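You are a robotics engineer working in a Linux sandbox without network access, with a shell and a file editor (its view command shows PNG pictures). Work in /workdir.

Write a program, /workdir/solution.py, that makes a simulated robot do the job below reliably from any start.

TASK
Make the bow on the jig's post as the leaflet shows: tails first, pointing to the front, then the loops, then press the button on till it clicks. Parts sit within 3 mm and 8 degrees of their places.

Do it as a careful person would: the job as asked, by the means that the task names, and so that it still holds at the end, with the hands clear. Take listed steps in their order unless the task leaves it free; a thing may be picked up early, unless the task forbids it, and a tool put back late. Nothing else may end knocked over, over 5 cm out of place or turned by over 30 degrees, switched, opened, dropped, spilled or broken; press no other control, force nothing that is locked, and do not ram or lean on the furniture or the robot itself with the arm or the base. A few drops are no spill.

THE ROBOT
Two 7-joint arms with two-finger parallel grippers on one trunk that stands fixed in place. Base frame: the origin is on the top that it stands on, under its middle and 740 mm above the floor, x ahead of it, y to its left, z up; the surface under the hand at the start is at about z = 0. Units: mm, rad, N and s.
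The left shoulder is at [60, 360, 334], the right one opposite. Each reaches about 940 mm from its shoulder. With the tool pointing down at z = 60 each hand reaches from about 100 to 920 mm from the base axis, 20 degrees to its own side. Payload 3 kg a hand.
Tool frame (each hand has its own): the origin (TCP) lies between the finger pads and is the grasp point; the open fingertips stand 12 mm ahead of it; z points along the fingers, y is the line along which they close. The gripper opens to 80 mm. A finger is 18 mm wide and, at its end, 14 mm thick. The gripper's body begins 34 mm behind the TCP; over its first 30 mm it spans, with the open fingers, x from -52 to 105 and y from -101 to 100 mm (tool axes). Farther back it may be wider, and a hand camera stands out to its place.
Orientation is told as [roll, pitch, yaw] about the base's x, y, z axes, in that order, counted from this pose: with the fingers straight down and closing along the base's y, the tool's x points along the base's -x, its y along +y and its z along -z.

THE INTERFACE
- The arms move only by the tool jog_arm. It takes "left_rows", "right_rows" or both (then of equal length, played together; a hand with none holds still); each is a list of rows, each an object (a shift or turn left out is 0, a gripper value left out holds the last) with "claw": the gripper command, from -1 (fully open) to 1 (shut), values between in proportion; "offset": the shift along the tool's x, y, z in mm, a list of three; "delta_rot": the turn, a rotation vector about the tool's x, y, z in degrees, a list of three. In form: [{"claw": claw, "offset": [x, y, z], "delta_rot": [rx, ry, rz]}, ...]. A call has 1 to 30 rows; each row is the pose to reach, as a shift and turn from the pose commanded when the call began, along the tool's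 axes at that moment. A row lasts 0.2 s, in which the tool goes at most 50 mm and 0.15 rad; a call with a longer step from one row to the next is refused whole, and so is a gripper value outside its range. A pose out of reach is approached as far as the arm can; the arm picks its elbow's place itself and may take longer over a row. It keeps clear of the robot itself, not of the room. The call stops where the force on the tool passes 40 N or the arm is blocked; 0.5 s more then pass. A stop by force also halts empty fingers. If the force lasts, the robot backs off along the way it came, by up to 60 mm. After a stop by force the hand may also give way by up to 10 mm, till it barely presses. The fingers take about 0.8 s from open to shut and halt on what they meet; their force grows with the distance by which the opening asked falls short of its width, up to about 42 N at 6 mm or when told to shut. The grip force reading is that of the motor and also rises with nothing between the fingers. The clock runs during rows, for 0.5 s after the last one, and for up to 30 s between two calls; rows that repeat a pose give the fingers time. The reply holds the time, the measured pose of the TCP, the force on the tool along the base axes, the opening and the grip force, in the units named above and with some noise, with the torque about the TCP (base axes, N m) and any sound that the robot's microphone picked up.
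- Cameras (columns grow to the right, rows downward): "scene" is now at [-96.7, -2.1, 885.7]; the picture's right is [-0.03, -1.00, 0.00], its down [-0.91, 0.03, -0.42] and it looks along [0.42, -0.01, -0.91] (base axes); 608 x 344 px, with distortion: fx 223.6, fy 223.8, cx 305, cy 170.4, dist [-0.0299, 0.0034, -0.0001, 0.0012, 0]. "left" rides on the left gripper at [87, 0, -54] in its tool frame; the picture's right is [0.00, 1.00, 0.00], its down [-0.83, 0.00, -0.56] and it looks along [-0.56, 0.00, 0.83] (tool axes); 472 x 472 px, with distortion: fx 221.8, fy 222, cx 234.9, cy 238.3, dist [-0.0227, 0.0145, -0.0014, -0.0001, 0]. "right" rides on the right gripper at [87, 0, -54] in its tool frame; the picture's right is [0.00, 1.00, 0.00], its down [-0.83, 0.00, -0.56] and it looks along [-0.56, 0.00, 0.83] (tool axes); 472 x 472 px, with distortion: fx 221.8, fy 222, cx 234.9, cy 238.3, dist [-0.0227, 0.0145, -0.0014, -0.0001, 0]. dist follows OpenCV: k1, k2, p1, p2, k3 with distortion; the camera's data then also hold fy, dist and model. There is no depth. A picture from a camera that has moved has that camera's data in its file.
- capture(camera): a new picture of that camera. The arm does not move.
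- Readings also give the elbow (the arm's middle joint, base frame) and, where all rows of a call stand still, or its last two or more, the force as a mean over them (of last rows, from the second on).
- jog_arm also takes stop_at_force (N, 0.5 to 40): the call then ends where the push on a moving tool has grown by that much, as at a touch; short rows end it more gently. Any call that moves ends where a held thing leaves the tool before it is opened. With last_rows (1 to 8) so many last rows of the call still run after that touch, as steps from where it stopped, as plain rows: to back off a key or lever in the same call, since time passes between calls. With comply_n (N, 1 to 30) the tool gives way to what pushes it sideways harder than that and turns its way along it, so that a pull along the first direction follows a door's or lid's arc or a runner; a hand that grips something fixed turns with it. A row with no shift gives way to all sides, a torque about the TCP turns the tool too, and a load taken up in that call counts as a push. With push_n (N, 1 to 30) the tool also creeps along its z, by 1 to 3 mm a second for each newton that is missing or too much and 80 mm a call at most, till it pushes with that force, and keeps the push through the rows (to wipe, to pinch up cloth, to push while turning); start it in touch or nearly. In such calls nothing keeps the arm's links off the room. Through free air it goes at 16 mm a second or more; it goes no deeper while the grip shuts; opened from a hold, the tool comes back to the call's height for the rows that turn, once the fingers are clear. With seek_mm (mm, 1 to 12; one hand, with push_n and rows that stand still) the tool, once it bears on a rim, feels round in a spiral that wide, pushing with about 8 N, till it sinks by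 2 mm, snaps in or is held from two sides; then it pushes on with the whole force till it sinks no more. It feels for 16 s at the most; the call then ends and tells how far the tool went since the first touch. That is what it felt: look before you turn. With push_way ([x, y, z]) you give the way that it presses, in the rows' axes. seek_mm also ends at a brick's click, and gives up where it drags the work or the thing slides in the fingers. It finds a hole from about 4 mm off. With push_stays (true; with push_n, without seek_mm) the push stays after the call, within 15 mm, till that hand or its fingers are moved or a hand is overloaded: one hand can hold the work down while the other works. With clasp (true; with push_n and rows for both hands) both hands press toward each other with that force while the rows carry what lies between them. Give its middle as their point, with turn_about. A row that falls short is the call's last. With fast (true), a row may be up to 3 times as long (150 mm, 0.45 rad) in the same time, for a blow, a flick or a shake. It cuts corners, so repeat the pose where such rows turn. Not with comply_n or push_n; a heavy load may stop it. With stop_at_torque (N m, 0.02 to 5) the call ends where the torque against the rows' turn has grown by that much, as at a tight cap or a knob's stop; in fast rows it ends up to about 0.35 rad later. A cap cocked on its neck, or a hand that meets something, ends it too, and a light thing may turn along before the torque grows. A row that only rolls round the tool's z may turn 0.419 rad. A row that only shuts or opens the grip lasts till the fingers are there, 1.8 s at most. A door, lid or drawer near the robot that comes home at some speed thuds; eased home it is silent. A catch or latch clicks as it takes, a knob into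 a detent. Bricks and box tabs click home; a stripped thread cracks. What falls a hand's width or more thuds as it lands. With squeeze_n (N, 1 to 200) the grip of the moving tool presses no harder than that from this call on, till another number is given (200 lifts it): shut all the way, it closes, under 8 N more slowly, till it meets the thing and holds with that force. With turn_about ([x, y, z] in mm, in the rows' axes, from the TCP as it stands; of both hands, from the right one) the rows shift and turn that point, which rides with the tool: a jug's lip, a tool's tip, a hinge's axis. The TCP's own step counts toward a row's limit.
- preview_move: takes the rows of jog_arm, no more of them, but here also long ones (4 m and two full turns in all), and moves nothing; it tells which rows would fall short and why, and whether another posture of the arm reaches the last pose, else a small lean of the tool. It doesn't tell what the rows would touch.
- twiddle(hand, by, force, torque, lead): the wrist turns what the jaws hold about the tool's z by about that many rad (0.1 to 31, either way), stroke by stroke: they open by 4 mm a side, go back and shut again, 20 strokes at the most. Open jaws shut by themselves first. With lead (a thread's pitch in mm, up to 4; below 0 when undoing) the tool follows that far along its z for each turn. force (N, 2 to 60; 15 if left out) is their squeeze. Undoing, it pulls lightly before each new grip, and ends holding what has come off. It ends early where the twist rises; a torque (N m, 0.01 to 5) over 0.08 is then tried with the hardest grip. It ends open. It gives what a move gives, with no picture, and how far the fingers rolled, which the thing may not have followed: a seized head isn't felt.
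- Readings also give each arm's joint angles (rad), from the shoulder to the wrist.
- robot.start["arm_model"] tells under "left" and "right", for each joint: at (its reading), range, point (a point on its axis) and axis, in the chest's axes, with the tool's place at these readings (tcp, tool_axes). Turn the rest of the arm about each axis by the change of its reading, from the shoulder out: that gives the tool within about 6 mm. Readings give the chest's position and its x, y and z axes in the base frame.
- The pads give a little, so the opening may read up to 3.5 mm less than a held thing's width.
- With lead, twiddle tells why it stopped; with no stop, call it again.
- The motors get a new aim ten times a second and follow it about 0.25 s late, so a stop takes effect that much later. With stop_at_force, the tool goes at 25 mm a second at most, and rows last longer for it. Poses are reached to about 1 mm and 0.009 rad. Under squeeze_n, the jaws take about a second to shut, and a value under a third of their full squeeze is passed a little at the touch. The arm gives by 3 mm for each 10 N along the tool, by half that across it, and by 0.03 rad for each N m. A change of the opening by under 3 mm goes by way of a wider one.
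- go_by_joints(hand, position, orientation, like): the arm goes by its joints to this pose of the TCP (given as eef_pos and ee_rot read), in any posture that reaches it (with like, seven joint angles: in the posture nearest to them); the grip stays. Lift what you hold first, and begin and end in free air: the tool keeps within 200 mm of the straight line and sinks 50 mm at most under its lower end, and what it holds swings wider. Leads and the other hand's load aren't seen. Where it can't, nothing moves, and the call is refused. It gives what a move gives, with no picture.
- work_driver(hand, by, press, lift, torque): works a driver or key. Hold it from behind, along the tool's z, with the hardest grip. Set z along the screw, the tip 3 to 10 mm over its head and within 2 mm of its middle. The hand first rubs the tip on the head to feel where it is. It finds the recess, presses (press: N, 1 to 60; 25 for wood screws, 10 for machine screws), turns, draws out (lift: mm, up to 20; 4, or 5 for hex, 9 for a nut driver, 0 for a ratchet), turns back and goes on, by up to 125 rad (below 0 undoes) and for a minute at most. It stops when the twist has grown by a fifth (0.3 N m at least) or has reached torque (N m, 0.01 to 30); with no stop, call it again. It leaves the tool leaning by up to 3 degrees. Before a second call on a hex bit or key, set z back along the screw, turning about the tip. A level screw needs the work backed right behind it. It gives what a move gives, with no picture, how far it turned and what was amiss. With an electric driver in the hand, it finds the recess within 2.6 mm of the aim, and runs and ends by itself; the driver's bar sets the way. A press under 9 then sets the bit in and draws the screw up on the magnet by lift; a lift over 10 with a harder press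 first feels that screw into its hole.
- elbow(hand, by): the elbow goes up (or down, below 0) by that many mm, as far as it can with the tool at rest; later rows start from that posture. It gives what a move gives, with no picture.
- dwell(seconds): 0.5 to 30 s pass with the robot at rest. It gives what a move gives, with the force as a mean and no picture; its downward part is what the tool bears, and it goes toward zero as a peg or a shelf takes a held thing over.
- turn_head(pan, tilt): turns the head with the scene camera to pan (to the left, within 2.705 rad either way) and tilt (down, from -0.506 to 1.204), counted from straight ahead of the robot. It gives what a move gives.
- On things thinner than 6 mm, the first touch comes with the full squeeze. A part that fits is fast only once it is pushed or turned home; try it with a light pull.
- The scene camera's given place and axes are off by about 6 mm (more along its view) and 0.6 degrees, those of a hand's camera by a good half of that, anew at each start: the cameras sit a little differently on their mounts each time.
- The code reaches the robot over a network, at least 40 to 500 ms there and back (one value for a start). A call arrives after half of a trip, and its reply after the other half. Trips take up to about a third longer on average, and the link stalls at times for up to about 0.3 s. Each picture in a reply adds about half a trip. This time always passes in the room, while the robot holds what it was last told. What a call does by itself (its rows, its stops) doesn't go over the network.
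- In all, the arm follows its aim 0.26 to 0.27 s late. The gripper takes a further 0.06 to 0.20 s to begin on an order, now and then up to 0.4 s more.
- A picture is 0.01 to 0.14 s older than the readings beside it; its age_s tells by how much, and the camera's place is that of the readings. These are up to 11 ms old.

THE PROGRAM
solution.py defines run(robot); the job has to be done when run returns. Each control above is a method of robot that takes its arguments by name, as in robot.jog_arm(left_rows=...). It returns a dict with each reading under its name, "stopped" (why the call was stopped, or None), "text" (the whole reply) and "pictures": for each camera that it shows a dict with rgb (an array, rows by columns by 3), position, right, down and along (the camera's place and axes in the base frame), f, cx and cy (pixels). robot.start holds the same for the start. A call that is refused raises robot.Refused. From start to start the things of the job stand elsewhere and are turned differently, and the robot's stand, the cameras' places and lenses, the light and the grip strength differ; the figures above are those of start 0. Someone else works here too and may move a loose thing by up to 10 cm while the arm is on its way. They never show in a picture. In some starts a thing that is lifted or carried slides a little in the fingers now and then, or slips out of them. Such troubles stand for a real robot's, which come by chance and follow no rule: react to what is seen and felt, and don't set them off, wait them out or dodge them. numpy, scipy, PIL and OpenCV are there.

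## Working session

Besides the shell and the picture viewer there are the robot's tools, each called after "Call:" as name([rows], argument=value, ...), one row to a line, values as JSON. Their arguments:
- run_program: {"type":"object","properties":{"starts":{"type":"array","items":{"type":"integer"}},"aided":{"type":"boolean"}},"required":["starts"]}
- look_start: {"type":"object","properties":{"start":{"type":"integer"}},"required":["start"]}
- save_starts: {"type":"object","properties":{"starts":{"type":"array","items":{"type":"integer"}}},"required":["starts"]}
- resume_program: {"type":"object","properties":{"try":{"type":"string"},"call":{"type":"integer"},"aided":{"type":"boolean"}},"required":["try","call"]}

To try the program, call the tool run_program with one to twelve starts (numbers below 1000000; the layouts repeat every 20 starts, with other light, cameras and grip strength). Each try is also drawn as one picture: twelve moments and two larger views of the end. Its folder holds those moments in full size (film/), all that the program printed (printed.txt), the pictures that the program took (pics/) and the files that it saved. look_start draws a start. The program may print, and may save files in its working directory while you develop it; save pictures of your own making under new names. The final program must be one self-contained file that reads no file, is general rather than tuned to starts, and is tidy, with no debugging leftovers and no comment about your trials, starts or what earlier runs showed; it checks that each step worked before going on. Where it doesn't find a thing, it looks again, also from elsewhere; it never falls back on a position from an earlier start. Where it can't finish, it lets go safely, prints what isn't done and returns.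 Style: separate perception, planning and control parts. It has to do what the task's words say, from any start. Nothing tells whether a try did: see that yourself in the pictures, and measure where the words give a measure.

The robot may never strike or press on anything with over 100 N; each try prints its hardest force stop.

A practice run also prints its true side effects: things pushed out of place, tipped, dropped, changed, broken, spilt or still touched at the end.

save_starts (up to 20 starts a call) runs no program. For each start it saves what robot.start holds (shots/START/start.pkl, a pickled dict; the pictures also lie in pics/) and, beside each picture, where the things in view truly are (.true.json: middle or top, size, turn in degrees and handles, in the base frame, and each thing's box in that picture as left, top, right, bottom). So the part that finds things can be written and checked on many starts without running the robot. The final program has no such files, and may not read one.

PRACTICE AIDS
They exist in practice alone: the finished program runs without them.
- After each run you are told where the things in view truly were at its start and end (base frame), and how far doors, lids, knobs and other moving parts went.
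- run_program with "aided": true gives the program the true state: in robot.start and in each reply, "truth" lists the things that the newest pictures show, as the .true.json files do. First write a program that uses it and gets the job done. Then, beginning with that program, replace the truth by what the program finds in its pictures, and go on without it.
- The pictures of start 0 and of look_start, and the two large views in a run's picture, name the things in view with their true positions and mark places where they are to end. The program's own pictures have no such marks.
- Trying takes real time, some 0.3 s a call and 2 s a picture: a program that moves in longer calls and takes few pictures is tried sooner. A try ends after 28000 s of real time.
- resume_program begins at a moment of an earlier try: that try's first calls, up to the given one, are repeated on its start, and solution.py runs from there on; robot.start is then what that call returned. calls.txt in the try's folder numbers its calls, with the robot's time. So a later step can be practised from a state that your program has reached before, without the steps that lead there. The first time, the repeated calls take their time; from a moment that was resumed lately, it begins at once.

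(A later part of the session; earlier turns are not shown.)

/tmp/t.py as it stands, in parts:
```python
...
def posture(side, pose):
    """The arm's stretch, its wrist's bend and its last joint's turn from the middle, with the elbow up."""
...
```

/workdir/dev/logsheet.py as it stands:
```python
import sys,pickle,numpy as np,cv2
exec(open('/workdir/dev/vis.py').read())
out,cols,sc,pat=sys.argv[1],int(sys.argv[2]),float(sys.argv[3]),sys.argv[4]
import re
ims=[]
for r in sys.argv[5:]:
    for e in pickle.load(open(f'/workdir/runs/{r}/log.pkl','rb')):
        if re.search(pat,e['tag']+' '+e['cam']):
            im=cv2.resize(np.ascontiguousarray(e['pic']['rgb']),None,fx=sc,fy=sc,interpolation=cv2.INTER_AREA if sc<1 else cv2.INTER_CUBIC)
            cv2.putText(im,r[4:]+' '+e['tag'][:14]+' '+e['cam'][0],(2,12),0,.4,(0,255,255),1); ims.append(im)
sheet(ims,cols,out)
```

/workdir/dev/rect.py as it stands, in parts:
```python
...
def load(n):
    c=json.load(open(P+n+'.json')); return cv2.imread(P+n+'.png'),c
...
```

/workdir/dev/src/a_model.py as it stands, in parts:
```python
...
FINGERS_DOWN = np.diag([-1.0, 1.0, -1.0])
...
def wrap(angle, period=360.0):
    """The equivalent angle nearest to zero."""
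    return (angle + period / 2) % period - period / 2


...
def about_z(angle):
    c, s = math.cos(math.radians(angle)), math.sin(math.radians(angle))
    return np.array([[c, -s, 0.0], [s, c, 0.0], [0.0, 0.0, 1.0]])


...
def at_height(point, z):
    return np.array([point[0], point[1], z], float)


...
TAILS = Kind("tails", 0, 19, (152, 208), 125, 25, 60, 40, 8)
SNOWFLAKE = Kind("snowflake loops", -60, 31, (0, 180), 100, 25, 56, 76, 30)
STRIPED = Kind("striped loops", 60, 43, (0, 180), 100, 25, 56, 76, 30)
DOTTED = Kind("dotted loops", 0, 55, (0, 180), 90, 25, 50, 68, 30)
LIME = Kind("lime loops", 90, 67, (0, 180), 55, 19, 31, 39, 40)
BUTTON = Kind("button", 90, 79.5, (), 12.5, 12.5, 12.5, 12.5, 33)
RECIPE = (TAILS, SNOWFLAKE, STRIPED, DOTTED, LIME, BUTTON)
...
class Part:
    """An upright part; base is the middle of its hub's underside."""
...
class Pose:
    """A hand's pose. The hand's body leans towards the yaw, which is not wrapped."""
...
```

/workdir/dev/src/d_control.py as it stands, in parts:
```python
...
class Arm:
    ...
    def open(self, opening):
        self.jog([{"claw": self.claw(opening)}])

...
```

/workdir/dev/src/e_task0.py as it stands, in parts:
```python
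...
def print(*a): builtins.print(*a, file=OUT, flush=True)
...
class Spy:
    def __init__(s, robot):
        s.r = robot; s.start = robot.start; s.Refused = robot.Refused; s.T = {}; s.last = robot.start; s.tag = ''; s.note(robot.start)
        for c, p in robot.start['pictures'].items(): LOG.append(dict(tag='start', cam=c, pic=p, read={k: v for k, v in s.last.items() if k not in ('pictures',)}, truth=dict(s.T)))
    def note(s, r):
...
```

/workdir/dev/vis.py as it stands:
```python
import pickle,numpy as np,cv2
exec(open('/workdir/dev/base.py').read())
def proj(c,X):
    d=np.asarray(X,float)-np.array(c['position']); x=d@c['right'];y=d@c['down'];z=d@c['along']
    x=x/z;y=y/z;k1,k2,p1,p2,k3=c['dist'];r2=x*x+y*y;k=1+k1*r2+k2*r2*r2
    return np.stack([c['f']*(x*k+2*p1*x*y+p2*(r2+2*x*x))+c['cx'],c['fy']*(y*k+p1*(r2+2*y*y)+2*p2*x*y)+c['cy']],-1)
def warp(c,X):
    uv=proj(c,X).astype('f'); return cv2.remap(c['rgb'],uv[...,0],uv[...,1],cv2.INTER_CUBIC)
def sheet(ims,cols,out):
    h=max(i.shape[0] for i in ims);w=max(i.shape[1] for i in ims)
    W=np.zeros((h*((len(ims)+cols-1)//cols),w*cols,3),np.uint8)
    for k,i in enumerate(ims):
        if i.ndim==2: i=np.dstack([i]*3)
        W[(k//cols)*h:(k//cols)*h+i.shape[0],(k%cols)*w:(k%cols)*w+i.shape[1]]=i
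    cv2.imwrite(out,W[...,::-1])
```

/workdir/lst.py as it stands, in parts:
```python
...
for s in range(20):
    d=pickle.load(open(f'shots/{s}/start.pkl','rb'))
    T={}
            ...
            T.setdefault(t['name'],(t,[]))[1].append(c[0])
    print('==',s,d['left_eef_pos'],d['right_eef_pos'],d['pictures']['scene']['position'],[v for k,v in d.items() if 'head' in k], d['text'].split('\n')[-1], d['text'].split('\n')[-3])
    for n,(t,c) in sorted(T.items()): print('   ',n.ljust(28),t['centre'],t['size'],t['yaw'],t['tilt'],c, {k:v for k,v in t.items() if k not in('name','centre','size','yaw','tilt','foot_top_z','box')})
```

```bash
cd /workdir; cat > dev/tr.sh <<'EOF'
#!/bin/bash
# tr.sh run-folder [regex]
grep -E "${2:-^[a-z].*\[|plan|go failed|STOP|MOVED|SLID|park|LOST|DONE|GAVE}" runs/$1/trace.txt | sed -E 's/anchor \[0 0 2\] //; s/ cpu.*//; s/\(1 is at the shoulder\)//; s/; another posture.*//; s/goal \[[^]]*\]//; s/; the commanded.*//; s/stopped in //' | awk '/^[a-z]/{printf "\n%s", substr($0,1,38); next} {gsub(/ +/," "); printf " |%s", substr($0,1,170)}'; echo
EOF
chmod +x dev/tr.sh; for s in 31 33 38; do echo == $s; grep -B3 -A3 STOP runs/021_start$s/trace.txt | cut -c1-200 | head -24; done; dev/tr.sh 021_start36 | cut -c1-900; grep -o "preview: *[0-9]*: [a-z ,'0-9]*" runs/021_start36/trace.txt | sed 's/[0-9]*://g' | sort | uniq -c; python dev/logsheet.py /tmp/a.png 2 1 '^(clear|start scene)' 021_start35 021_start43
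```

```text
== 31
      STOP stopped in row 18 (right hand): the force on the tool passed its limit at 40 N (the readings are from after the stop); the commanded pose is now the m
   elbow [-0.141, -0.71, -0.717, 2.546, -0.48, 1.21, 0.405] -> [-0.517, -0.572, -0.396, 2.564, -0.237, 1.124, 0.204]
tails [488. 683.   0.] 53.0
   plan left twist 0 lean 40 anchor [0 0 2] post True goal [360. 320.  19.] 0 cost 5 cpu 0.4
--
   plan left twist 180 lean 30 anchor [0 0 2] post True goal [360.  320.   37.7] 120 cost 20 cpu 0.9
   down: 0.1 above [0.1 0.2 0.1] [-0.459, 0.321, -0.49, 2.772, 0.511, 0.66, -0.171]
   shut 22.0 [195. 572.   0.] h -106.0 tilt 0 z [0.0, 30.0]
      STOP stopped in row 7 (left hand): the held thing left the tool; the commanded pose is now the measured one
   over 0.1 [199. 567.   0.] h -108.0 tilt 0 z [0.0, 30.0] slid [-35.4  69.1  44.1] [-0.229, 0.009, -0.469, 2.892, 0.012, 0.757, -0.005]
   LOST
    [199. 567.   0.] h -108.0 tilt 0 z [0.0, 30.0]
== 33
      STOP stopped in row 17 (right hand): the force on the tool passed its limit at 40 N (the readings are from after the stop); the commanded pose is now the m
   elbow [0.768, -0.595, -0.506, 2.559, -0.302, 1.136, 0.255] -> [0.675, -0.571, -0.424, 2.562, -0.248, 1.122, 0.208]
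tails [492. 616.   0.] -13.0
   plan left twist 10 lean 30 anchor [0 0 2] post False goal [491.6 616.4   0. ] 47 cost 13 cpu 2.6
== 38
      STOP stopped in row 17 (right hand): the force on the tool passed its limit at 54 N (the readings are from after the stop); the commanded pose is now the m
   elbow [-0.134, -0.712, -0.724, 2.546, -0.483, 1.208, 0.412] -> [-0.785, -0.531, -0.154, 2.569, -0.089, 1.096, 0.075]
tails [513. 566.   0.] -6.0
   plan left twist 10 lean 35 anchor [0 0 2] post True goal [360. 320.  19.] 0 cost 10 cpu 0.3

tails [504.  -3.   0.] -87.0 | plan left twist 0 lean 25 post False 3 cost 10
tails [505.  -4.   0.] 3.0 | plan left twist 20 lean 40 post True 0 cost 31
snowflake loops [181. -79.   0.] 69.0 | plan left twist 180 lean 18 post True -60 cost 31
striped loops [ 205. -599.    0.] -101 | go failed no path left [ 359.4 -279.8 138.3] [-240. 18.] wanted [431. 280. 340. -12. 0.] [0.576, 0.723, 0.604, 1.782, -0.787, 0.531, -2.543] | go failed no path left [ 359.3 -279.8 138.3] [-240. 18.] wanted [431. 280. 340. -12. 0.] [0.813, 0.641, 0.333, 1.813, -0.48, 0.438, -2.723] | park failed | plan right twist 0 lean 25 post True 60 cost 9 | go failed no path left [ 359.6 -280. 138.4] [-240. 18.] wanted [431. 280. 340. -12. 0.] [1.016, 0.609, 0.119, 1.827, -0.222, 0.4, -2.889] | go failed no path left [ 359.6 -279.9 138.4] [-240. 18.] wanted [431. 280. 340. -12. 0.] [1.016, 0.609, 0.119, 1.827, -0.222, 0.4, -2.889] | park failed | plan right twist 0 lean 30 post True 60 cost 11 | go failed no path left [ 359.7 -280.1 138.5] [-240. 18.] wanted [431. 280. 340. -12. 0.] [1.016, 0.609, 0.119, 1.827, -0.222, 0.4, -2.889] | go failed no path left [ 
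striped loops [ 206. -599.    0.] -101 | go failed no path left [ 359.6 -280. 138.4] [-240. 18.] wanted [431. 280. 340. -12. 0.] [1.016, 0.609, 0.12, 1.827, -0.223, 0.4, -2.889] | go failed no path left [ 359.6 -280. 138.4] [-240. 18.] wanted [431. 280. 340. -12. 0.] [1.016, 0.609, 0.12, 1.827, -0.223, 0.4, -2.889] | park failed | plan right twist 0 lean 25 post True 60 cost 9 | go failed no path left [ 359.5 -279.9 138.4] [-240. 18.] wanted [431. 280. 340. -12. 0.] [1.016, 0.609, 0.12, 1.829, -0.223, 0.4, -2.889] | go failed no path left [ 359.6 -279.9 138.4] [-240. 18.] wanted [431. 280. 340. -12. 0.] [1.016, 0.609, 0.12, 1.827, -0.223, 0.4, -2.889] | park failed | plan right twist 0 lean 30 post True 60 cost 11 | go failed no path left [ 359.6 -279.9 138.4] [-240. 18.] wanted [431. 280. 340. -12. 0.] [1.016, 0.609, 0.12, 1.827, -0.223, 0.4, -2.889] | go failed no path left [ 359.6 -27
striped loops [ 206. -599.    0.] -101 | go failed no path left [ 359.6 -279.9 138.3] [-240. 18.] wanted [431. 280. 340. -12. 0.] [1.014, 0.609, 0.122, 1.827, -0.225, 0.4, -2.887] | go failed no path left [ 359.6 -279.9 138.4] [-240. 18.] wanted [431. 280. 340. -12. 0.] [1.014, 0.609, 0.122, 1.827, -0.225, 0.4, -2.887] | park failed | plan right twist 0 lean 25 post True 60 cost 9 | go failed no path left [ 359.7 -280. 138.4] [-240. 18.] wanted [431. 280. 340. -12. 0.] [1.014, 0.609, 0.122, 1.827, -0.225, 0.4, -2.887] | go failed no path left [ 359.7 -280. 138.4] [-240. 18.] wanted [431. 280. 340. -12. 0.] [1.014, 0.609, 0.122, 1.827, -0.225, 0.4, -2.887] | park failed | plan right twist 0 lean 30 post True 60 cost 11 | go failed no path left [ 359.6 -279.9 138.4] [-240. 18.] wanted [431. 280. 340. -12. 0.] [1.014, 0.609, 0.122, 1.827, -0.225, 0.4, -2.887] | go failed no path left [ 359.
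striped loops [ 207. -599.    0.] -101 | go failed no path left [ 359.6 -280. 138.4] [-240. 18.] wanted [431. 280. 340. -12. 0.] [1.012, 0.609, 0.122, 1.827, -0.227, 0.4, -2.885] | go failed no path left [ 359.6 -280. 138.4] [-240. 18.] wanted [431. 280. 340. -12. 0.] [1.012, 0.609, 0.122, 1.827, -0.227, 0.4, -2.885] | park failed | plan right twist 0 lean 25 post True 60 cost 9 | go failed no path left [ 359.6 -279.9 138.4] [-240. 18.] wanted [431. 280. 340. -12. 0.] [1.012, 0.609, 0.122, 1.827, -0.227, 0.4, -2.885] | go failed no path left [ 359.5 -280. 138.4] [-240. 18.] wanted [431. 280. 340. -12. 0.] [1.012, 0.609, 0.122, 1.827, -0.227, 0.4, -2.885] | park failed | plan right twist 0 lean 30 post True 60 cost 11 | go failed no path left [ 359.6 -279.9 138.4] [-240. 18.] wanted [431. 280. 340. -12. 0.] [1.012, 0.609, 0.122, 1.829, -0.227, 0.4, -2.885] | go failed no path left [ 359.7
striped loops [ 209. -598.    0.] -101 | go failed no path left [ 359.8 -280. 138.5] [-240. 18.] wanted [431. 280. 340. -12. 0.] [1.033, 0.607, 0.101, 1.829, -0.201, 0.398, -2.902] | go failed no path left [ 359.7 -280. 138.5] [-240. 18.] wanted [431. 280. 340. -12. 0.] [1.033, 0.607, 0.101, 1.829, -0.201, 0.398, -2.902] | park failed | plan right twist 0 lean 25 post True 60 cost 9 | go failed no path left [ 359.7 -280. 138.5] [-240. 18.] wanted [431. 280. 340. -12. 0.] [1.033, 0.607, 0.101, 1.829, -0.201, 0.398, -2.902] | go failed no path left [ 359.7 -280. 138.5] [-240. 18.] wanted [431. 280. 340. -12. 0.] [1.033, 0.607, 0.101, 1.829, -0.201, 0.398, -2.902] | park failed | plan right twist 0 lean 30 post True 60 cost 11 | go failed no path left [ 359.7 -280. 138.5] [-240. 18.] wanted [431. 280. 340. -12. 0.] [1.033, 0.607, 0.101, 1.829, -0.201, 0.398, -2.902] | go failed no path left
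striped loops [ 210. -599.    0.] -101 | go failed no path left [ 359.6 -280. 138.5] [-240. 18.] wanted [431. 280. 340. -12. 0.] [1.031, 0.607, 0.103, 1.829, -0.202, 0.398, -2.902] | go failed no path left [ 359.6 -280. 138.5] [-240. 18.] wanted [431. 280. 340. -12. 0.] [1.031, 0.607, 0.103, 1.829, -0.202, 0.398, -2.902] | park failed | plan right twist 0 lean 25 post True 60 cost 9 | go failed no path left [ 359.7 -280. 138.5] [-240. 18.] wanted [431. 280. 340. -12. 0.] [1.031, 0.607, 0.103, 1.829, -0.202, 0.398, -2.902] | go failed no path left [ 359.8 -280. 138.5] [-240. 18.] wanted [431. 280. 340. -12. 0.] [1.031, 0.609, 0.103, 1.829, -0.202, 0.398, -2.902] | park failed | plan right twist 0 lean 30 post True 60 cost 11 | go failed no path left [ 359.7 -280. 138.5] [-240. 18.] wanted [431. 280. 340. -12. 0.] [1.031, 0.607, 0.103, 1.829, -0.202, 0.398, -2.902] |GAVE UP it took too man
    543 preview   joint 2, 7 at its end 
    135 preview   joint 7 at its end 
    310 preview   the arm would meet the other arm
```

View /tmp/a.png

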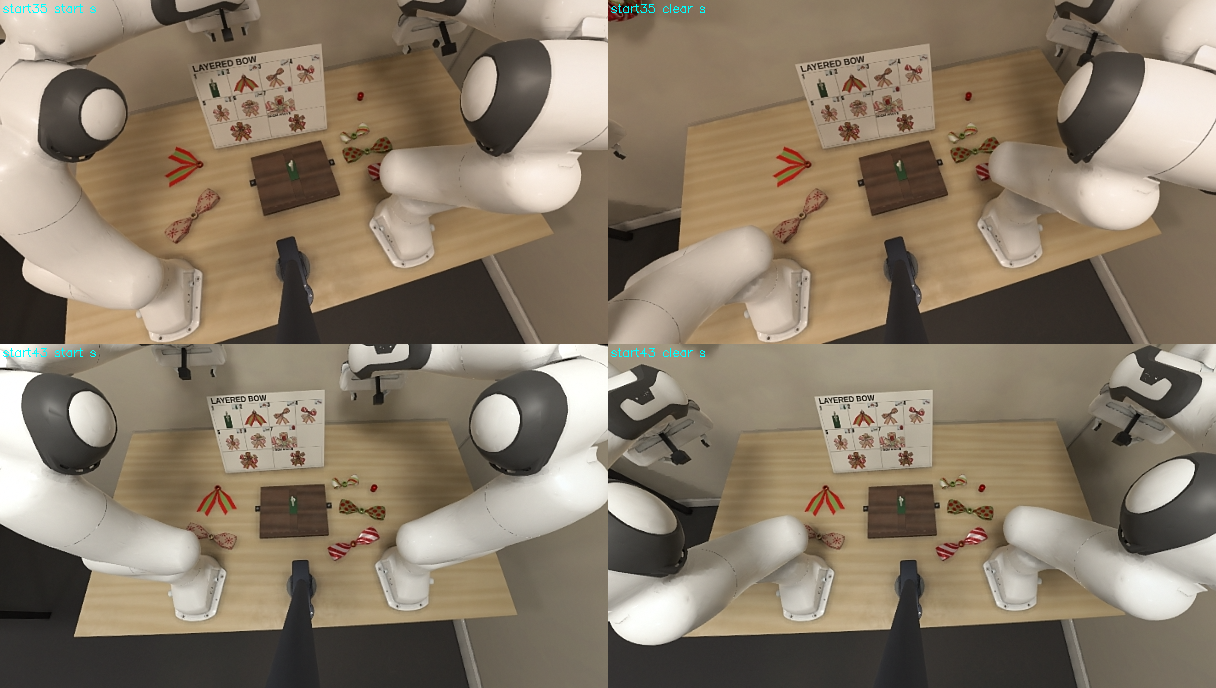

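```bash
cd /workdir; head -8 runs/021_start38/calls.txt | cut -c1-260; python - <<'EOF'
import pickle,numpy as np,cv2,json
exec(open('dev/vis.py').read())
for s in (31,33,38):
    for e in pickle.load(open(f'runs/021_start{s}/log.pkl','rb')):
        if e['tag']=='clear': print(s,e['read']['right_eef_pos'],e['read']['right_elbow'],e['read']['right_wrist_force'])
ims=[]
xs=np.arange(1100,-400,-8.);ys=np.arange(1300,-1300,-8.)
X=np.stack([*np.meshgrid(xs,ys,indexing='ij'),np.zeros((len(xs),len(ys)))],-1)
for s in range(20):
    c=pickle.load(open(f'shots/{s}/start.pkl','rb'))['pictures']['scene']
    im=warp(c,X).copy()
    for y in (-1000,-500,0,500,1000): cv2.line(im,(int((1300-y)/8),0),(int((1300-y)/8),200),(0,255,255),1)
    for x in (0,500): cv2.line(im,(0,int((1100-x)/8)),(400,int((1100-x)/8)),(0,255,255),1)
    cv2.putText(im,str(s),(2,14),0,.6,(255,255,0),2); ims.append(im)
sheet(ims,5,'/tmp/a.png')
EOF
```

```text
1 1.4 s jog_arm
2 2.6 s jog_arm
3 4.6 s jog_arm
4 8.4 s jog_arm
5 8.5 s capture
6 10.6 s jog_arm
7 14.3 s jog_arm
8 14.4 s capture
31 [371.8, -538.8, 340.5] [-80.0, -401.0, 624.5] [1.0, 3.3, -0.2]
33 [376.5, -538.3, 341.0] [-96.8, -479.6, 595.6] [0.1, 2.7, 0.1]
38 [379.2, -538.6, 338.7] [-67.0, -389.4, 633.4] [-1.1, 2.7, 2.0]
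```

View /tmp/a.png

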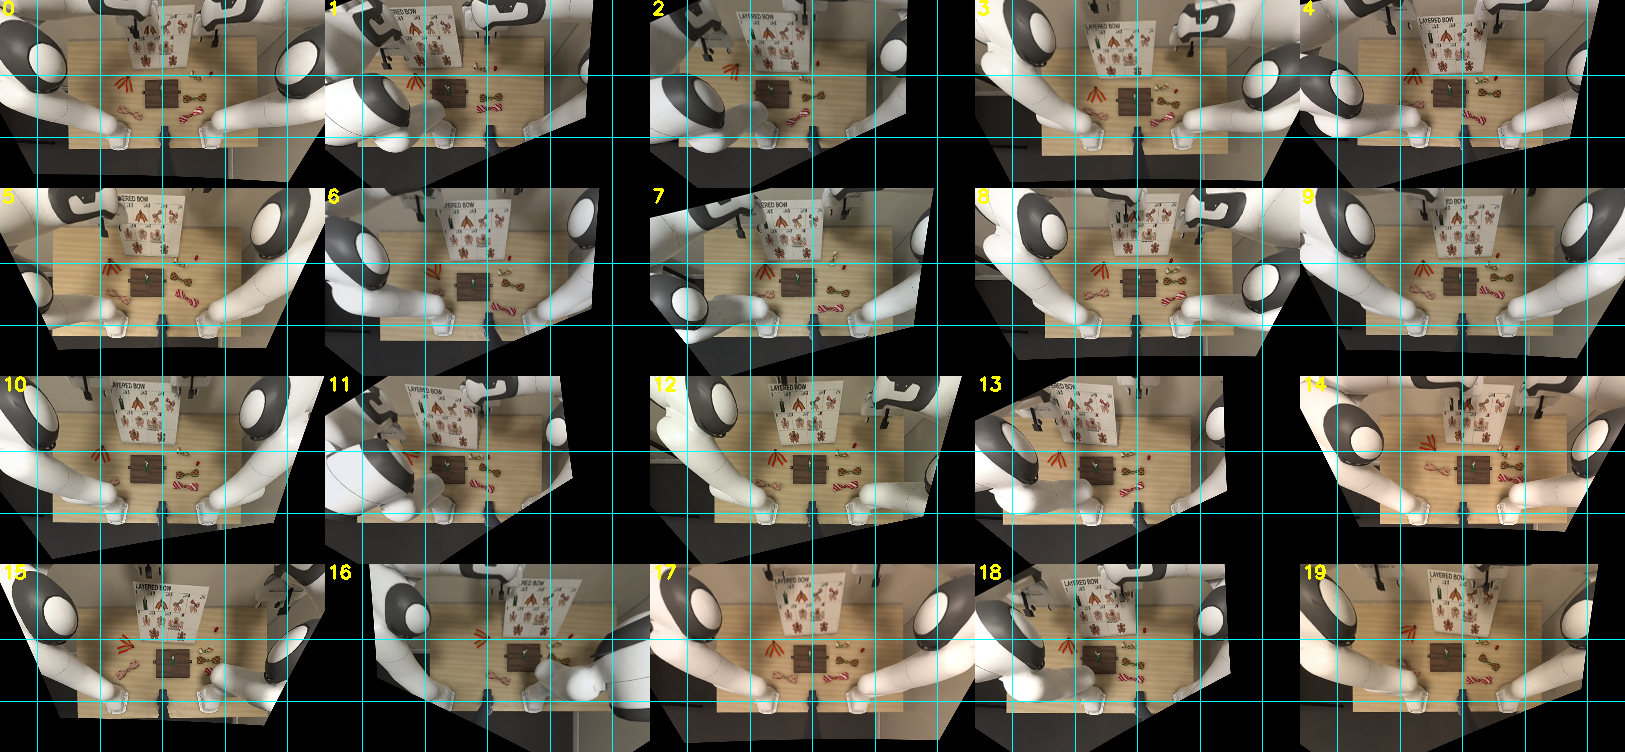

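```bash
cd /workdir; cat > dev/data.py <<'EOF'
import pickle, glob, sys, re, time, json
SRC='/workdir/dev/src/'
for f in ('a_model.py','b_perception.py','c_plan.py'):
    try: exec(compile(open(SRC+f).read(),f,'exec'))
    except FileNotFoundError: pass
NAMES = {"banded ribbon tails": TAILS, "snowflake ribbon loops": SNOWFLAKE, "red striped ribbon loops": STRIPED,
         "dotted ribbon loops": DOTTED, "small lime ribbon loops": LIME, "red bow button": BUTTON}
def logs(pat='02[01]_*'):
    for f in sorted(glob.glob(f'/workdir/runs/{pat}/log.pkl')):
        L=pickle.load(open(f,'rb'))
        if len(L)>6: yield f.split('/')[-2],L
def truth(e,kind):
    T=e['truth']; t=[T.get(n) for n,k in NAMES.items() if k is kind][0]
    if t is None: return None
    h=t['yaw']+(90 if kind is TAILS else 0)
    p=at_height(t['centre'],t['centre'][2]-t['size'][2]/2)+(about_z(h)@(56,0,0) if kind is TAILS else 0)
    if p[2]<3: p[2]=0
    return Part(kind,p,h)
def tilt(e,kind): return [e['truth'].get(n) for n,k in NAMES.items() if k is kind][0]['tilt']
def kind_of(e): return next((k for k in RECIPE if e['tag'].endswith(k.name)),None)
def pose_of(e):
    c=e['cam'];R=e['read']; _,lean,yaw=np.degrees(R[c+'_ee_rot']); return Pose(np.array(R[c+'_eef_pos']),yaw,lean)
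def sheet(ims,cols,out='/tmp/a.png'):
    h=max(i.shape[0] for i in ims);w=max(i.shape[1] for i in ims)
    W=np.zeros((h*((len(ims)+cols-1)//cols),w*cols,3),np.uint8)
    for k,i in enumerate(ims):
        if i.ndim==2: i=np.dstack([i]*3)
        W[(k//cols)*h:(k//cols)*h+i.shape[0],(k%cols)*w:(k%cols)*w+i.shape[1]]=i
    cv2.imwrite(out,W[...,::-1])
np.set_printoptions(precision=2,suppress=True,linewidth=200)
EOF
cat > /tmp/t.py <<'EOF'
exec(open('/workdir/dev/data.py').read())
n=0
for name,L in logs():
    for a,b in zip(L,L[1:]):
        if a['tag'].startswith('shut') and b['tag'].startswith('over') and b['read'][b['cam']+'_grip_width']>10:
            k=kind_of(a);pa,pb=truth(a,k),truth(b,k);A,B=pose_of(a),pose_of(b);n+=1
            if pb is None: continue
            d=(pb.base-B.tcp)@about_z(B.yaw)-(pa.base-A.tcp)@about_z(A.yaw);t=wrap(pb.heading-B.yaw-pa.heading+A.yaw)
            if np.abs(d).max()>1.7 or abs(t)>1.6 or tilt(b,k)>2: print(name,k.name[:5],'shift',np.round(d,1),'turn %.1f'%t,'tilt',tilt(a,k),tilt(b,k),'lean %.0f'%A.lean,a['read'][a['cam']+'_grip_width'],b['read'][b['cam']+'_grip_width'])
print(n)
EOF
python /tmp/t.py; python dev/logsheet.py /tmp/a.png 6 .62 '^survey (left|right)' 020_start20 020_start21 020_start22 020_start24 020_start26 020_start28 021_start31 021_start33 021_start34 021_start36 021_start37 021_start47
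```

```text
020_start22 snowf shift [ 0.7 -0.1 -0.3] turn -4.1 tilt 0 0 lean 30 22.4 22.2
020_start24 strip shift [-0.5 -0.1 -1.4] turn 4.8 tilt 0 0 lean 25 22.1 21.7
020_start25 snowf shift [ 0.3  0.4 -3.6] turn 2.8 tilt 0 0 lean 30 20.6 20.3
020_start25 strip shift [ 0.1  0.3 -0.2] turn 7.3 tilt 0 0 lean 25 22.0 22.2
020_start25 lime  shift [-0.6 -0.8  0.3] turn -3.9 tilt 1 1 lean 10 22.4 22.4
020_start28 tails shift [-0.  -0.4 -1.5] turn -1.8 tilt 0 2 lean 40 20.8 20.8
020_start28 lime  shift [-1.1 -0.1  0.1] turn 4.8 tilt 1 0 lean 30 22.3 22.2
020_start29 snowf shift [ 0.3  0.2 -0.2] turn 1.8 tilt 2 2 lean 30 21.2 20.6
020_start29 strip shift [ 0.2 -0.4 -0.3] turn -4.7 tilt 0 0 lean 24 22.4 22.2
021_start30 snowf shift [-0.7  0.2 -0.3] turn 5.1 tilt 0 0 lean 30 22.4 22.3
021_start30 strip shift [-1.2  0.3  0.4] turn -4.1 tilt 0 0 lean 25 22.2 22.1
021_start31 dotte shift [ 0.  -0.  -0.7] turn -4.0 tilt 0 0 lean 25 22.2 22.2
021_start31 butto shift [ 0.5 -0.7 -3.8] turn 2.4 tilt 0 0 lean -15 23.6 23.9
021_start32 snowf shift [-0.1 -1.7 -0. ] turn 1.3 tilt 0 0 lean 45 49.7 49.7
021_start37 snowf shift [-0.4 -0.5 -0.4] turn -4.2 tilt 0 0 lean 30 21.7 21.4
021_start37 dotte shift [-0.5  0.4 -1. ] turn -4.5 tilt 0 0 lean 25 22.2 22.1
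116
```

View /tmp/a.png

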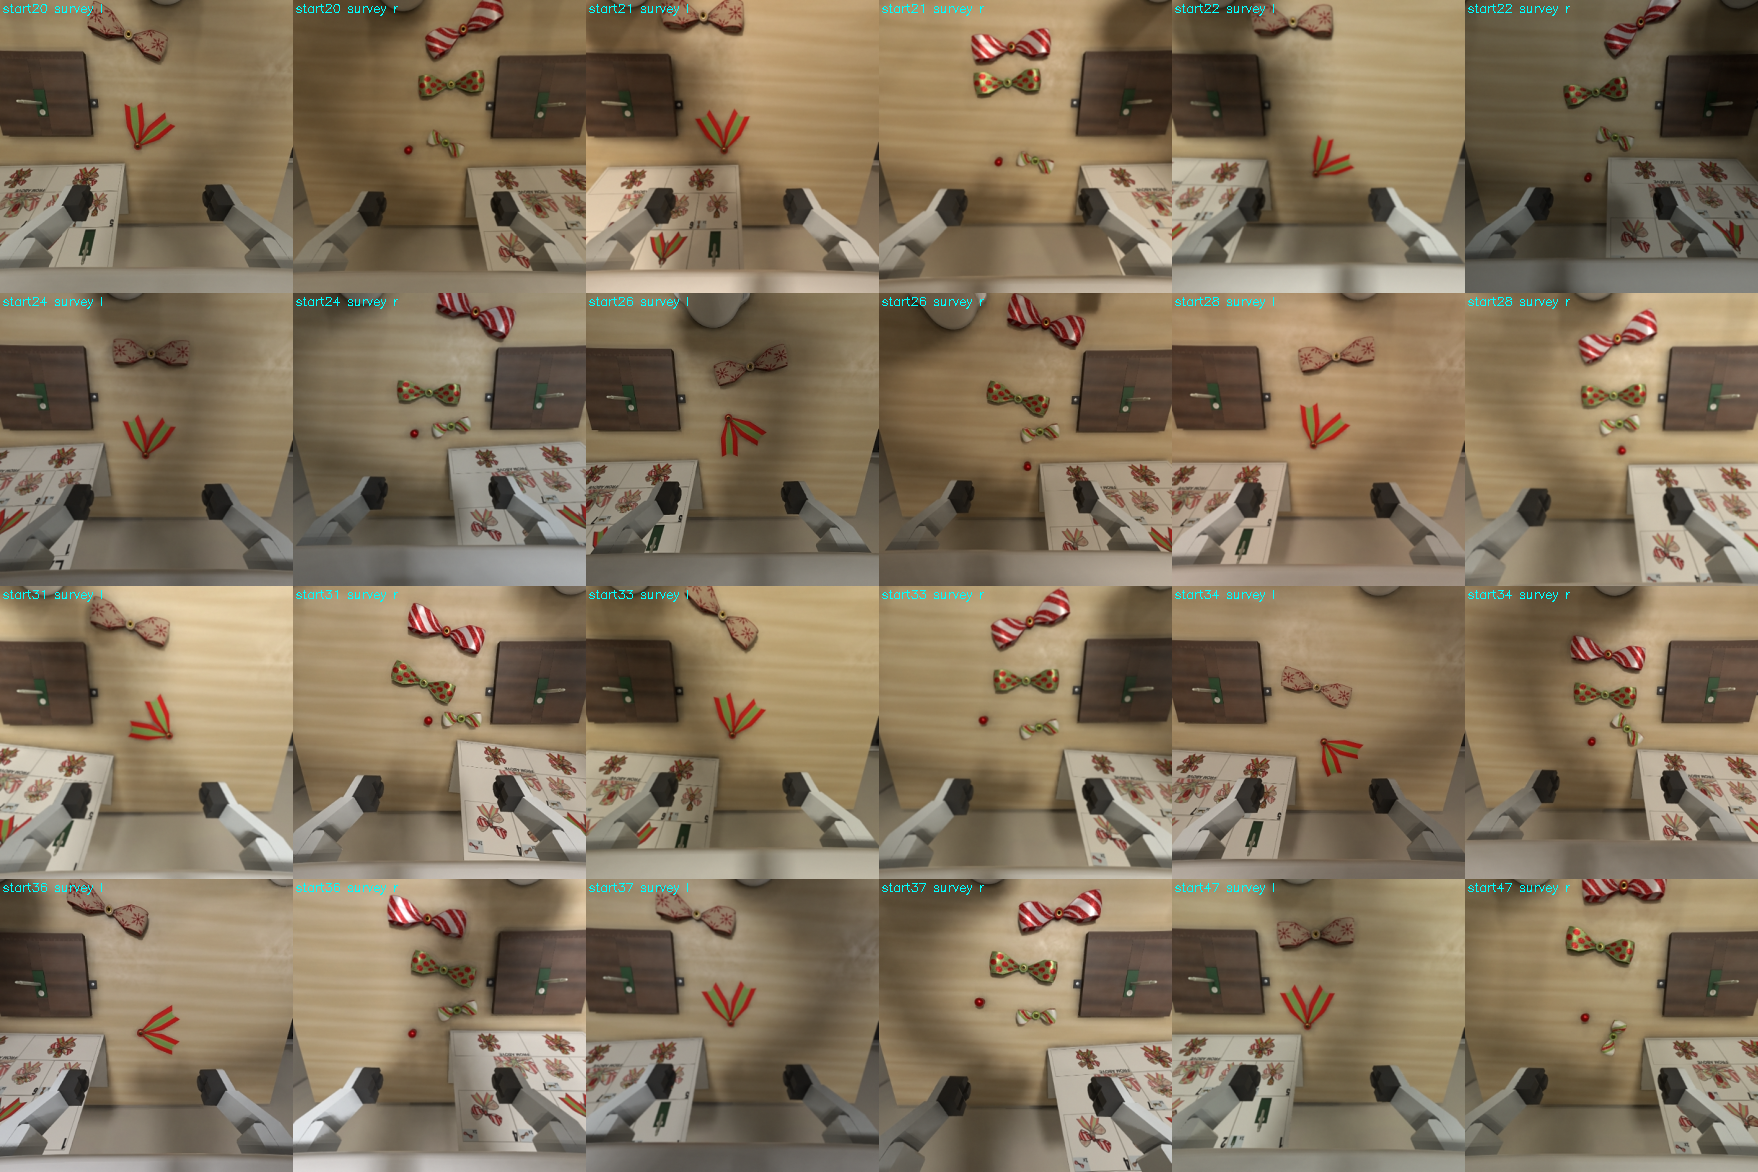

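```bash
cd /workdir; cat > /tmp/t.py <<'EOF'
exec(open('/workdir/dev/data.py').read())
ims=[]
for name,L in logs('0[12][701]_start*'):
    if name[-2:] not in ('t0','22','24','34'): continue
    for e in L:
        if e['tag']=='survey' and e['cam']!='scene':
            im=e['pic']['rgb'][290:400]; im=np.hstack([im[:,70:180],im[:,295:405]]).astype(float); im=np.clip((im/np.percentile(im,90))**.7*230,0,255).astype(np.uint8)
            ims.append(cv2.resize(im,None,fx=3.5,fy=3.5,interpolation=cv2.INTER_CUBIC))
sheet(ims,2)
EOF
python /tmp/t.py; python -c "
import pickle;print(pickle.load(open('/workdir/dev/mount0.pkl','rb')))"; cat dev/ba.py | head -30
```

```text
{'left': array([ 1.19657903e+00, -3.51015511e-01,  1.16299916e+01,  2.32566619e-03,
       -2.15009471e-04, -2.35174305e-03]), 'right': array([ 1.52734493e-01,  1.80905083e+00, -3.22837688e+00, -1.56624373e-03,
        4.65408777e-03, -1.71165914e-03])}
exec(open('/workdir/dev/vis.py').read())
from scipy.optimize import least_squares
def adj(c,m):
    A=np.array([c['right'],c['down'],c['along']]).T
    U,_,V=np.linalg.svd(A);A=U@V
    B=A@Rot.from_rotvec(m[3:6]).as_matrix()
    o=dict(c,position=c['position']+A@m[:3],right=B[:,0],down=B[:,1],along=B[:,2])
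    if len(m)>6: o['f']=c['f']*(1+m[6]);o['fy']=c['fy']*(1+m[6])
    return o
def norm(c,uv):
    K=np.array([[c['f'],0,c['cx']],[0,c['fy'],c['cy']],[0,0,1]])
    return cv2.undistortPoints(np.asarray(uv,float).reshape(-1,1,2),K,np.array(c['dist'],float)).reshape(-1,2)
def rays(c,uv):
    n=norm(c,uv);d=n[:,:1]*c['right']+n[:,1:]*c['down']+c['along'];return d/np.linalg.norm(d,axis=1)[:,None]
def calib(P,lens=False,verbose=True):
    sift=cv2.SIFT_create(contrastThreshold=0.02,enable_precise_upscale=True)
    F=[sift.detectAndCompute(cv2.cvtColor(c['rgb'],cv2.COLOR_RGB2GRAY),None) for c in P]
    M=[]
    for i in range(len(P)):
        for j in range(i):
            if F[i][1] is None or F[j][1] is None or len(F[j][0])<2: continue
            m=[a for a,b in cv2.BFMatcher().knnMatch(F[i][1],F[j][1],k=2) if a.distance<.7*b.distance]
            if len(m)<4: continue
            A=np.array([F[i][0][a.queryIdx].pt for a in m]);B=np.array([F[j][0][a.trainIdx].pt for a in m])
            k=np.linalg.norm(A-B,axis=1)>3
            if k.sum()>3: M.append((i,j,A[k],B[k]))
    def res(m):
        C=[adj(c,m) for c in P];o=[]
        for i,j,A,B in M:
            a=rays(C[i],A);b=rays(C[j],B);t=C[j]['position']-C[i]['position']
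```

View /tmp/a.png

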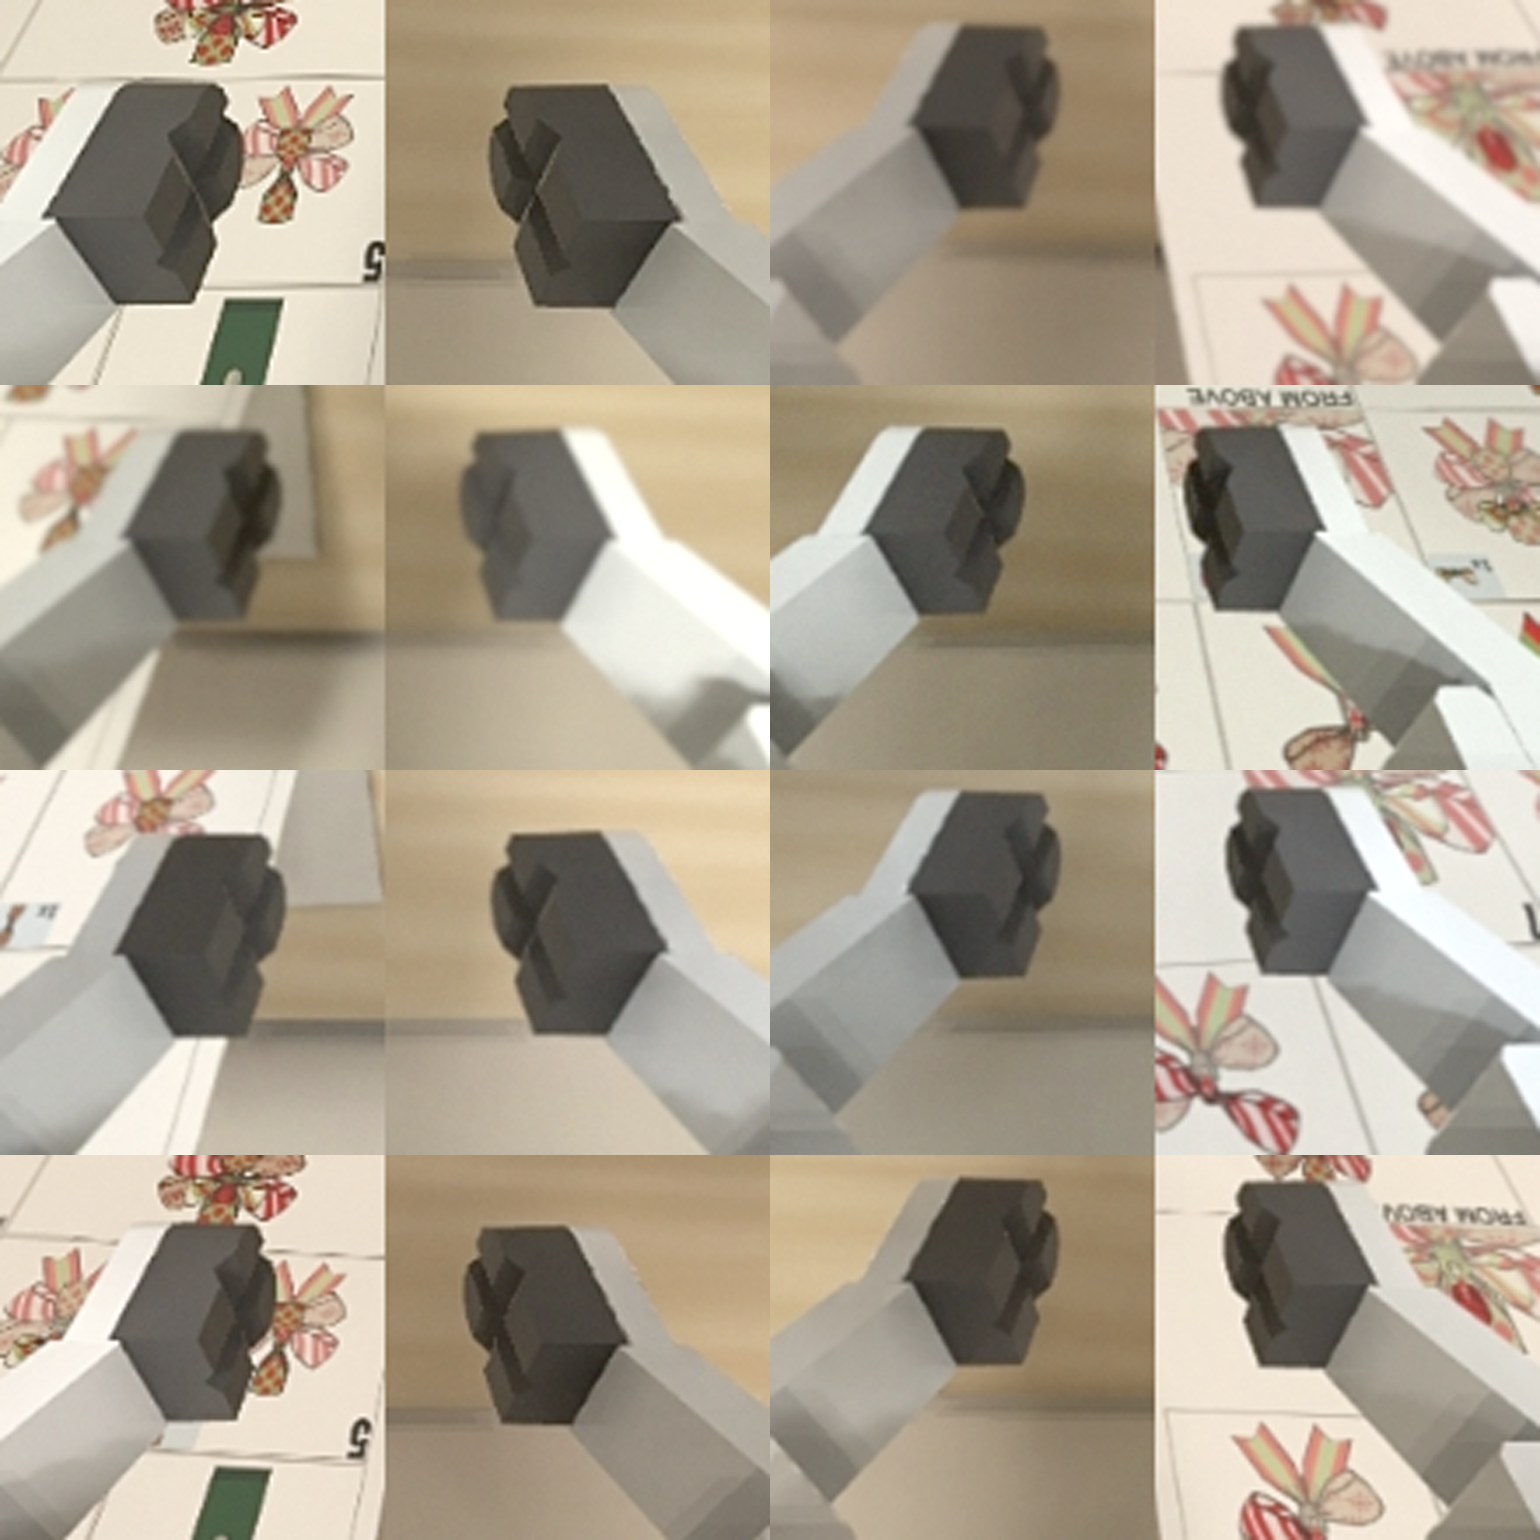

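```bash
cd /workdir; cat > /tmp/t.py <<'EOF'
exec(open('/workdir/dev/data.py').read())
for name,L in list(logs())[::2]:
    for c in ('left','right'):
        E=[e for e in L if e['cam']==c]
        A=[];b=[];Rs=[]
        for e in E:
            R=Rotation.from_euler('xyz',e['read'][c+'_ee_rot']).as_matrix()@FINGERS_DOWN
            A.append(np.hstack([R,np.eye(3)]));b.append(np.array(e['pic']['position'])-e['read'][c+'_eef_pos'])
            Rs.append(R.T@np.array([e['pic'][k] for k in('right','down','along')]).T)
        x=np.linalg.lstsq(np.vstack(A),np.hstack(b),rcond=None)[0];r=(np.vstack(A)@x-np.hstack(b)).reshape(-1,3)
        m=Rotation.from_matrix(Rs).mean()
        print(name,c[0],x,'res max',np.abs(r).max(0),'rot',np.round(m.as_euler('xyz',degrees=True),2),'dev %.2f'%np.degrees((Rotation.from_matrix(Rs)*m.inv()).magnitude().max()),'f',E[0]['pic']['f'])
print(L[3]['pic']['right'],L[3]['pic']['position'],L[3]['read']['left_ee_rot'],[ (k,v) for k,v in L[3]['pic'].items() if k!='rgb'])
EOF
python /tmp/t.py
```

```text
020_start20 l [ 87.2    0.01 -53.39  -0.32   0.27  -0.4 ] res max [0.36 0.22 0.22] rot [-34.22  -0.    89.99] dev 0.23 f 221.8
020_start20 r [ 86.65   0.15 -53.73   0.36  -1.74   0.29] res max [0.5  0.29 0.27] rot [-34.22   0.02  90.  ] dev 0.15 f 221.8
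020_start22 l [ 86.62  -0.05 -53.42  -0.29  -0.21  -0.08] res max [0.24 0.29 0.45] rot [-34.26   0.    90.01] dev 0.17 f 221.8
020_start22 r [ 86.65   0.03 -53.66   1.39  -0.72   0.36] res max [0.42 0.28 0.28] rot [-34.17  -0.03  90.02] dev 0.19 f 221.8
020_start25 l [ 86.67   0.11 -53.5   -0.26  -0.15  -0.15] res max [0.23 0.33 0.27] rot [-34.19  -0.04  89.86] dev 0.17 f 221.8
020_start25 r [ 86.48   0.03 -53.72   0.91  -1.1    0.32] res max [0.44 0.33 0.41] rot [-34.24   0.01  89.85] dev 0.19 f 221.8
020_start27 l [ 86.73   0.05 -54.11   0.41   0.24  -0.69] res max [0.12 0.2  0.22] rot [-34.23  -0.03  90.  ] dev 0.13 f 221.8
020_start27 r [ 86.44  -0.16 -54.29  -1.78   0.59  -0.32] res max [0.09 0.12 0.23] rot [-34.14  -0.03  90.02] dev 0.10 f 221.8
020_start29 l [ 86.57   0.1  -53.39  -0.17   0.19   0.02] res max [0.34 0.31 0.25] rot [-34.25   0.    90.09] dev 0.18 f 221.8
020_start29 r [ 86.6    0.02 -53.58  -0.42  -1.01   0.31] res max [0.39 0.39 0.36] rot [-34.18   0.    90.09] dev 0.13 f 221.8
021_start31 l [ 86.61   0.07 -53.61   0.25   0.28  -0.22] res max [0.31 0.39 0.38] rot [-34.22  -0.01  90.01] dev 0.34 f 221.8
021_start31 r [ 86.63  -0.1  -53.58  -1.35  -0.08   0.41] res max [0.78 0.52 0.32] rot [-34.21   0.    89.99] dev 0.20 f 221.8
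021_start33 l [ 86.64  -0.17 -53.68  -0.12   0.53  -0.35] res max [0.38 0.42 0.38] rot [-34.25   0.05  90.01] dev 0.17 f 221.8
021_start33 r [ 86.54  -0.1  -53.34  -1.24  -1.17   0.77] res max [0.53 0.37 0.46] rot [-34.25   0.    90.05] dev 0.19 f 221.8
021_start36 l [ 86.66   0.02 -53.69   0.29   0.03  -0.34] res max [0.6 0.4 0.5] rot [-34.18   0.01  89.96] dev 0.14 f 221.8
021_start36 r [ 86.56   0.04 -53.53  -0.88   0.92   0.44] res max [0.36 0.53 0.3 ] rot [-34.17  -0.08  90.  ] dev 0.24 f 221.8
021_start38 l [ 86.54  -0.14 -53.51   0.15   0.5   -0.12] res max [0.33 0.21 0.27] rot [-34.19  -0.01  90.01] dev 0.13 f 221.8
021_start38 r [ 86.62   0.01 -53.6   -1.22  -0.17   0.41] res max [0.32 0.41 0.46] rot [-34.21   0.02  90.03] dev 0.12 f 221.8
021_start47 l [ 86.64   0.09 -53.49   0.35  -0.06  -0.17] res max [0.4  0.29 0.34] rot [-34.22   0.02  90.05] dev 0.14 f 221.8
021_start47 r [ 86.3   -0.03 -52.79  -0.57   1.34   1.28] res max [0.42 0.5  0.29] rot [-34.27   0.03  90.07] dev 0.16 f 221.8
[ 0.01 -1.    0.  ] [-95.4   0.5 886.9] [0.003, 0.002, 0.681] [('position', array([-95.4,   0.5, 886.9])), ('right', array([ 0.01, -1.  ,  0.  ])), ('down', array([-0.9 , -0.01, -0.44])), ('along', array([ 0.44,  0.  , -0.9 ])), ('f', 248.7), ('cx', 305.0), ('cy', 170.4), ('fy', 248.9), ('dist', array([-0.03,  0.  , -0.  ,  0.  ,  0.  ])), ('model', 'radial'), ('age_s', 0.023)]
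```

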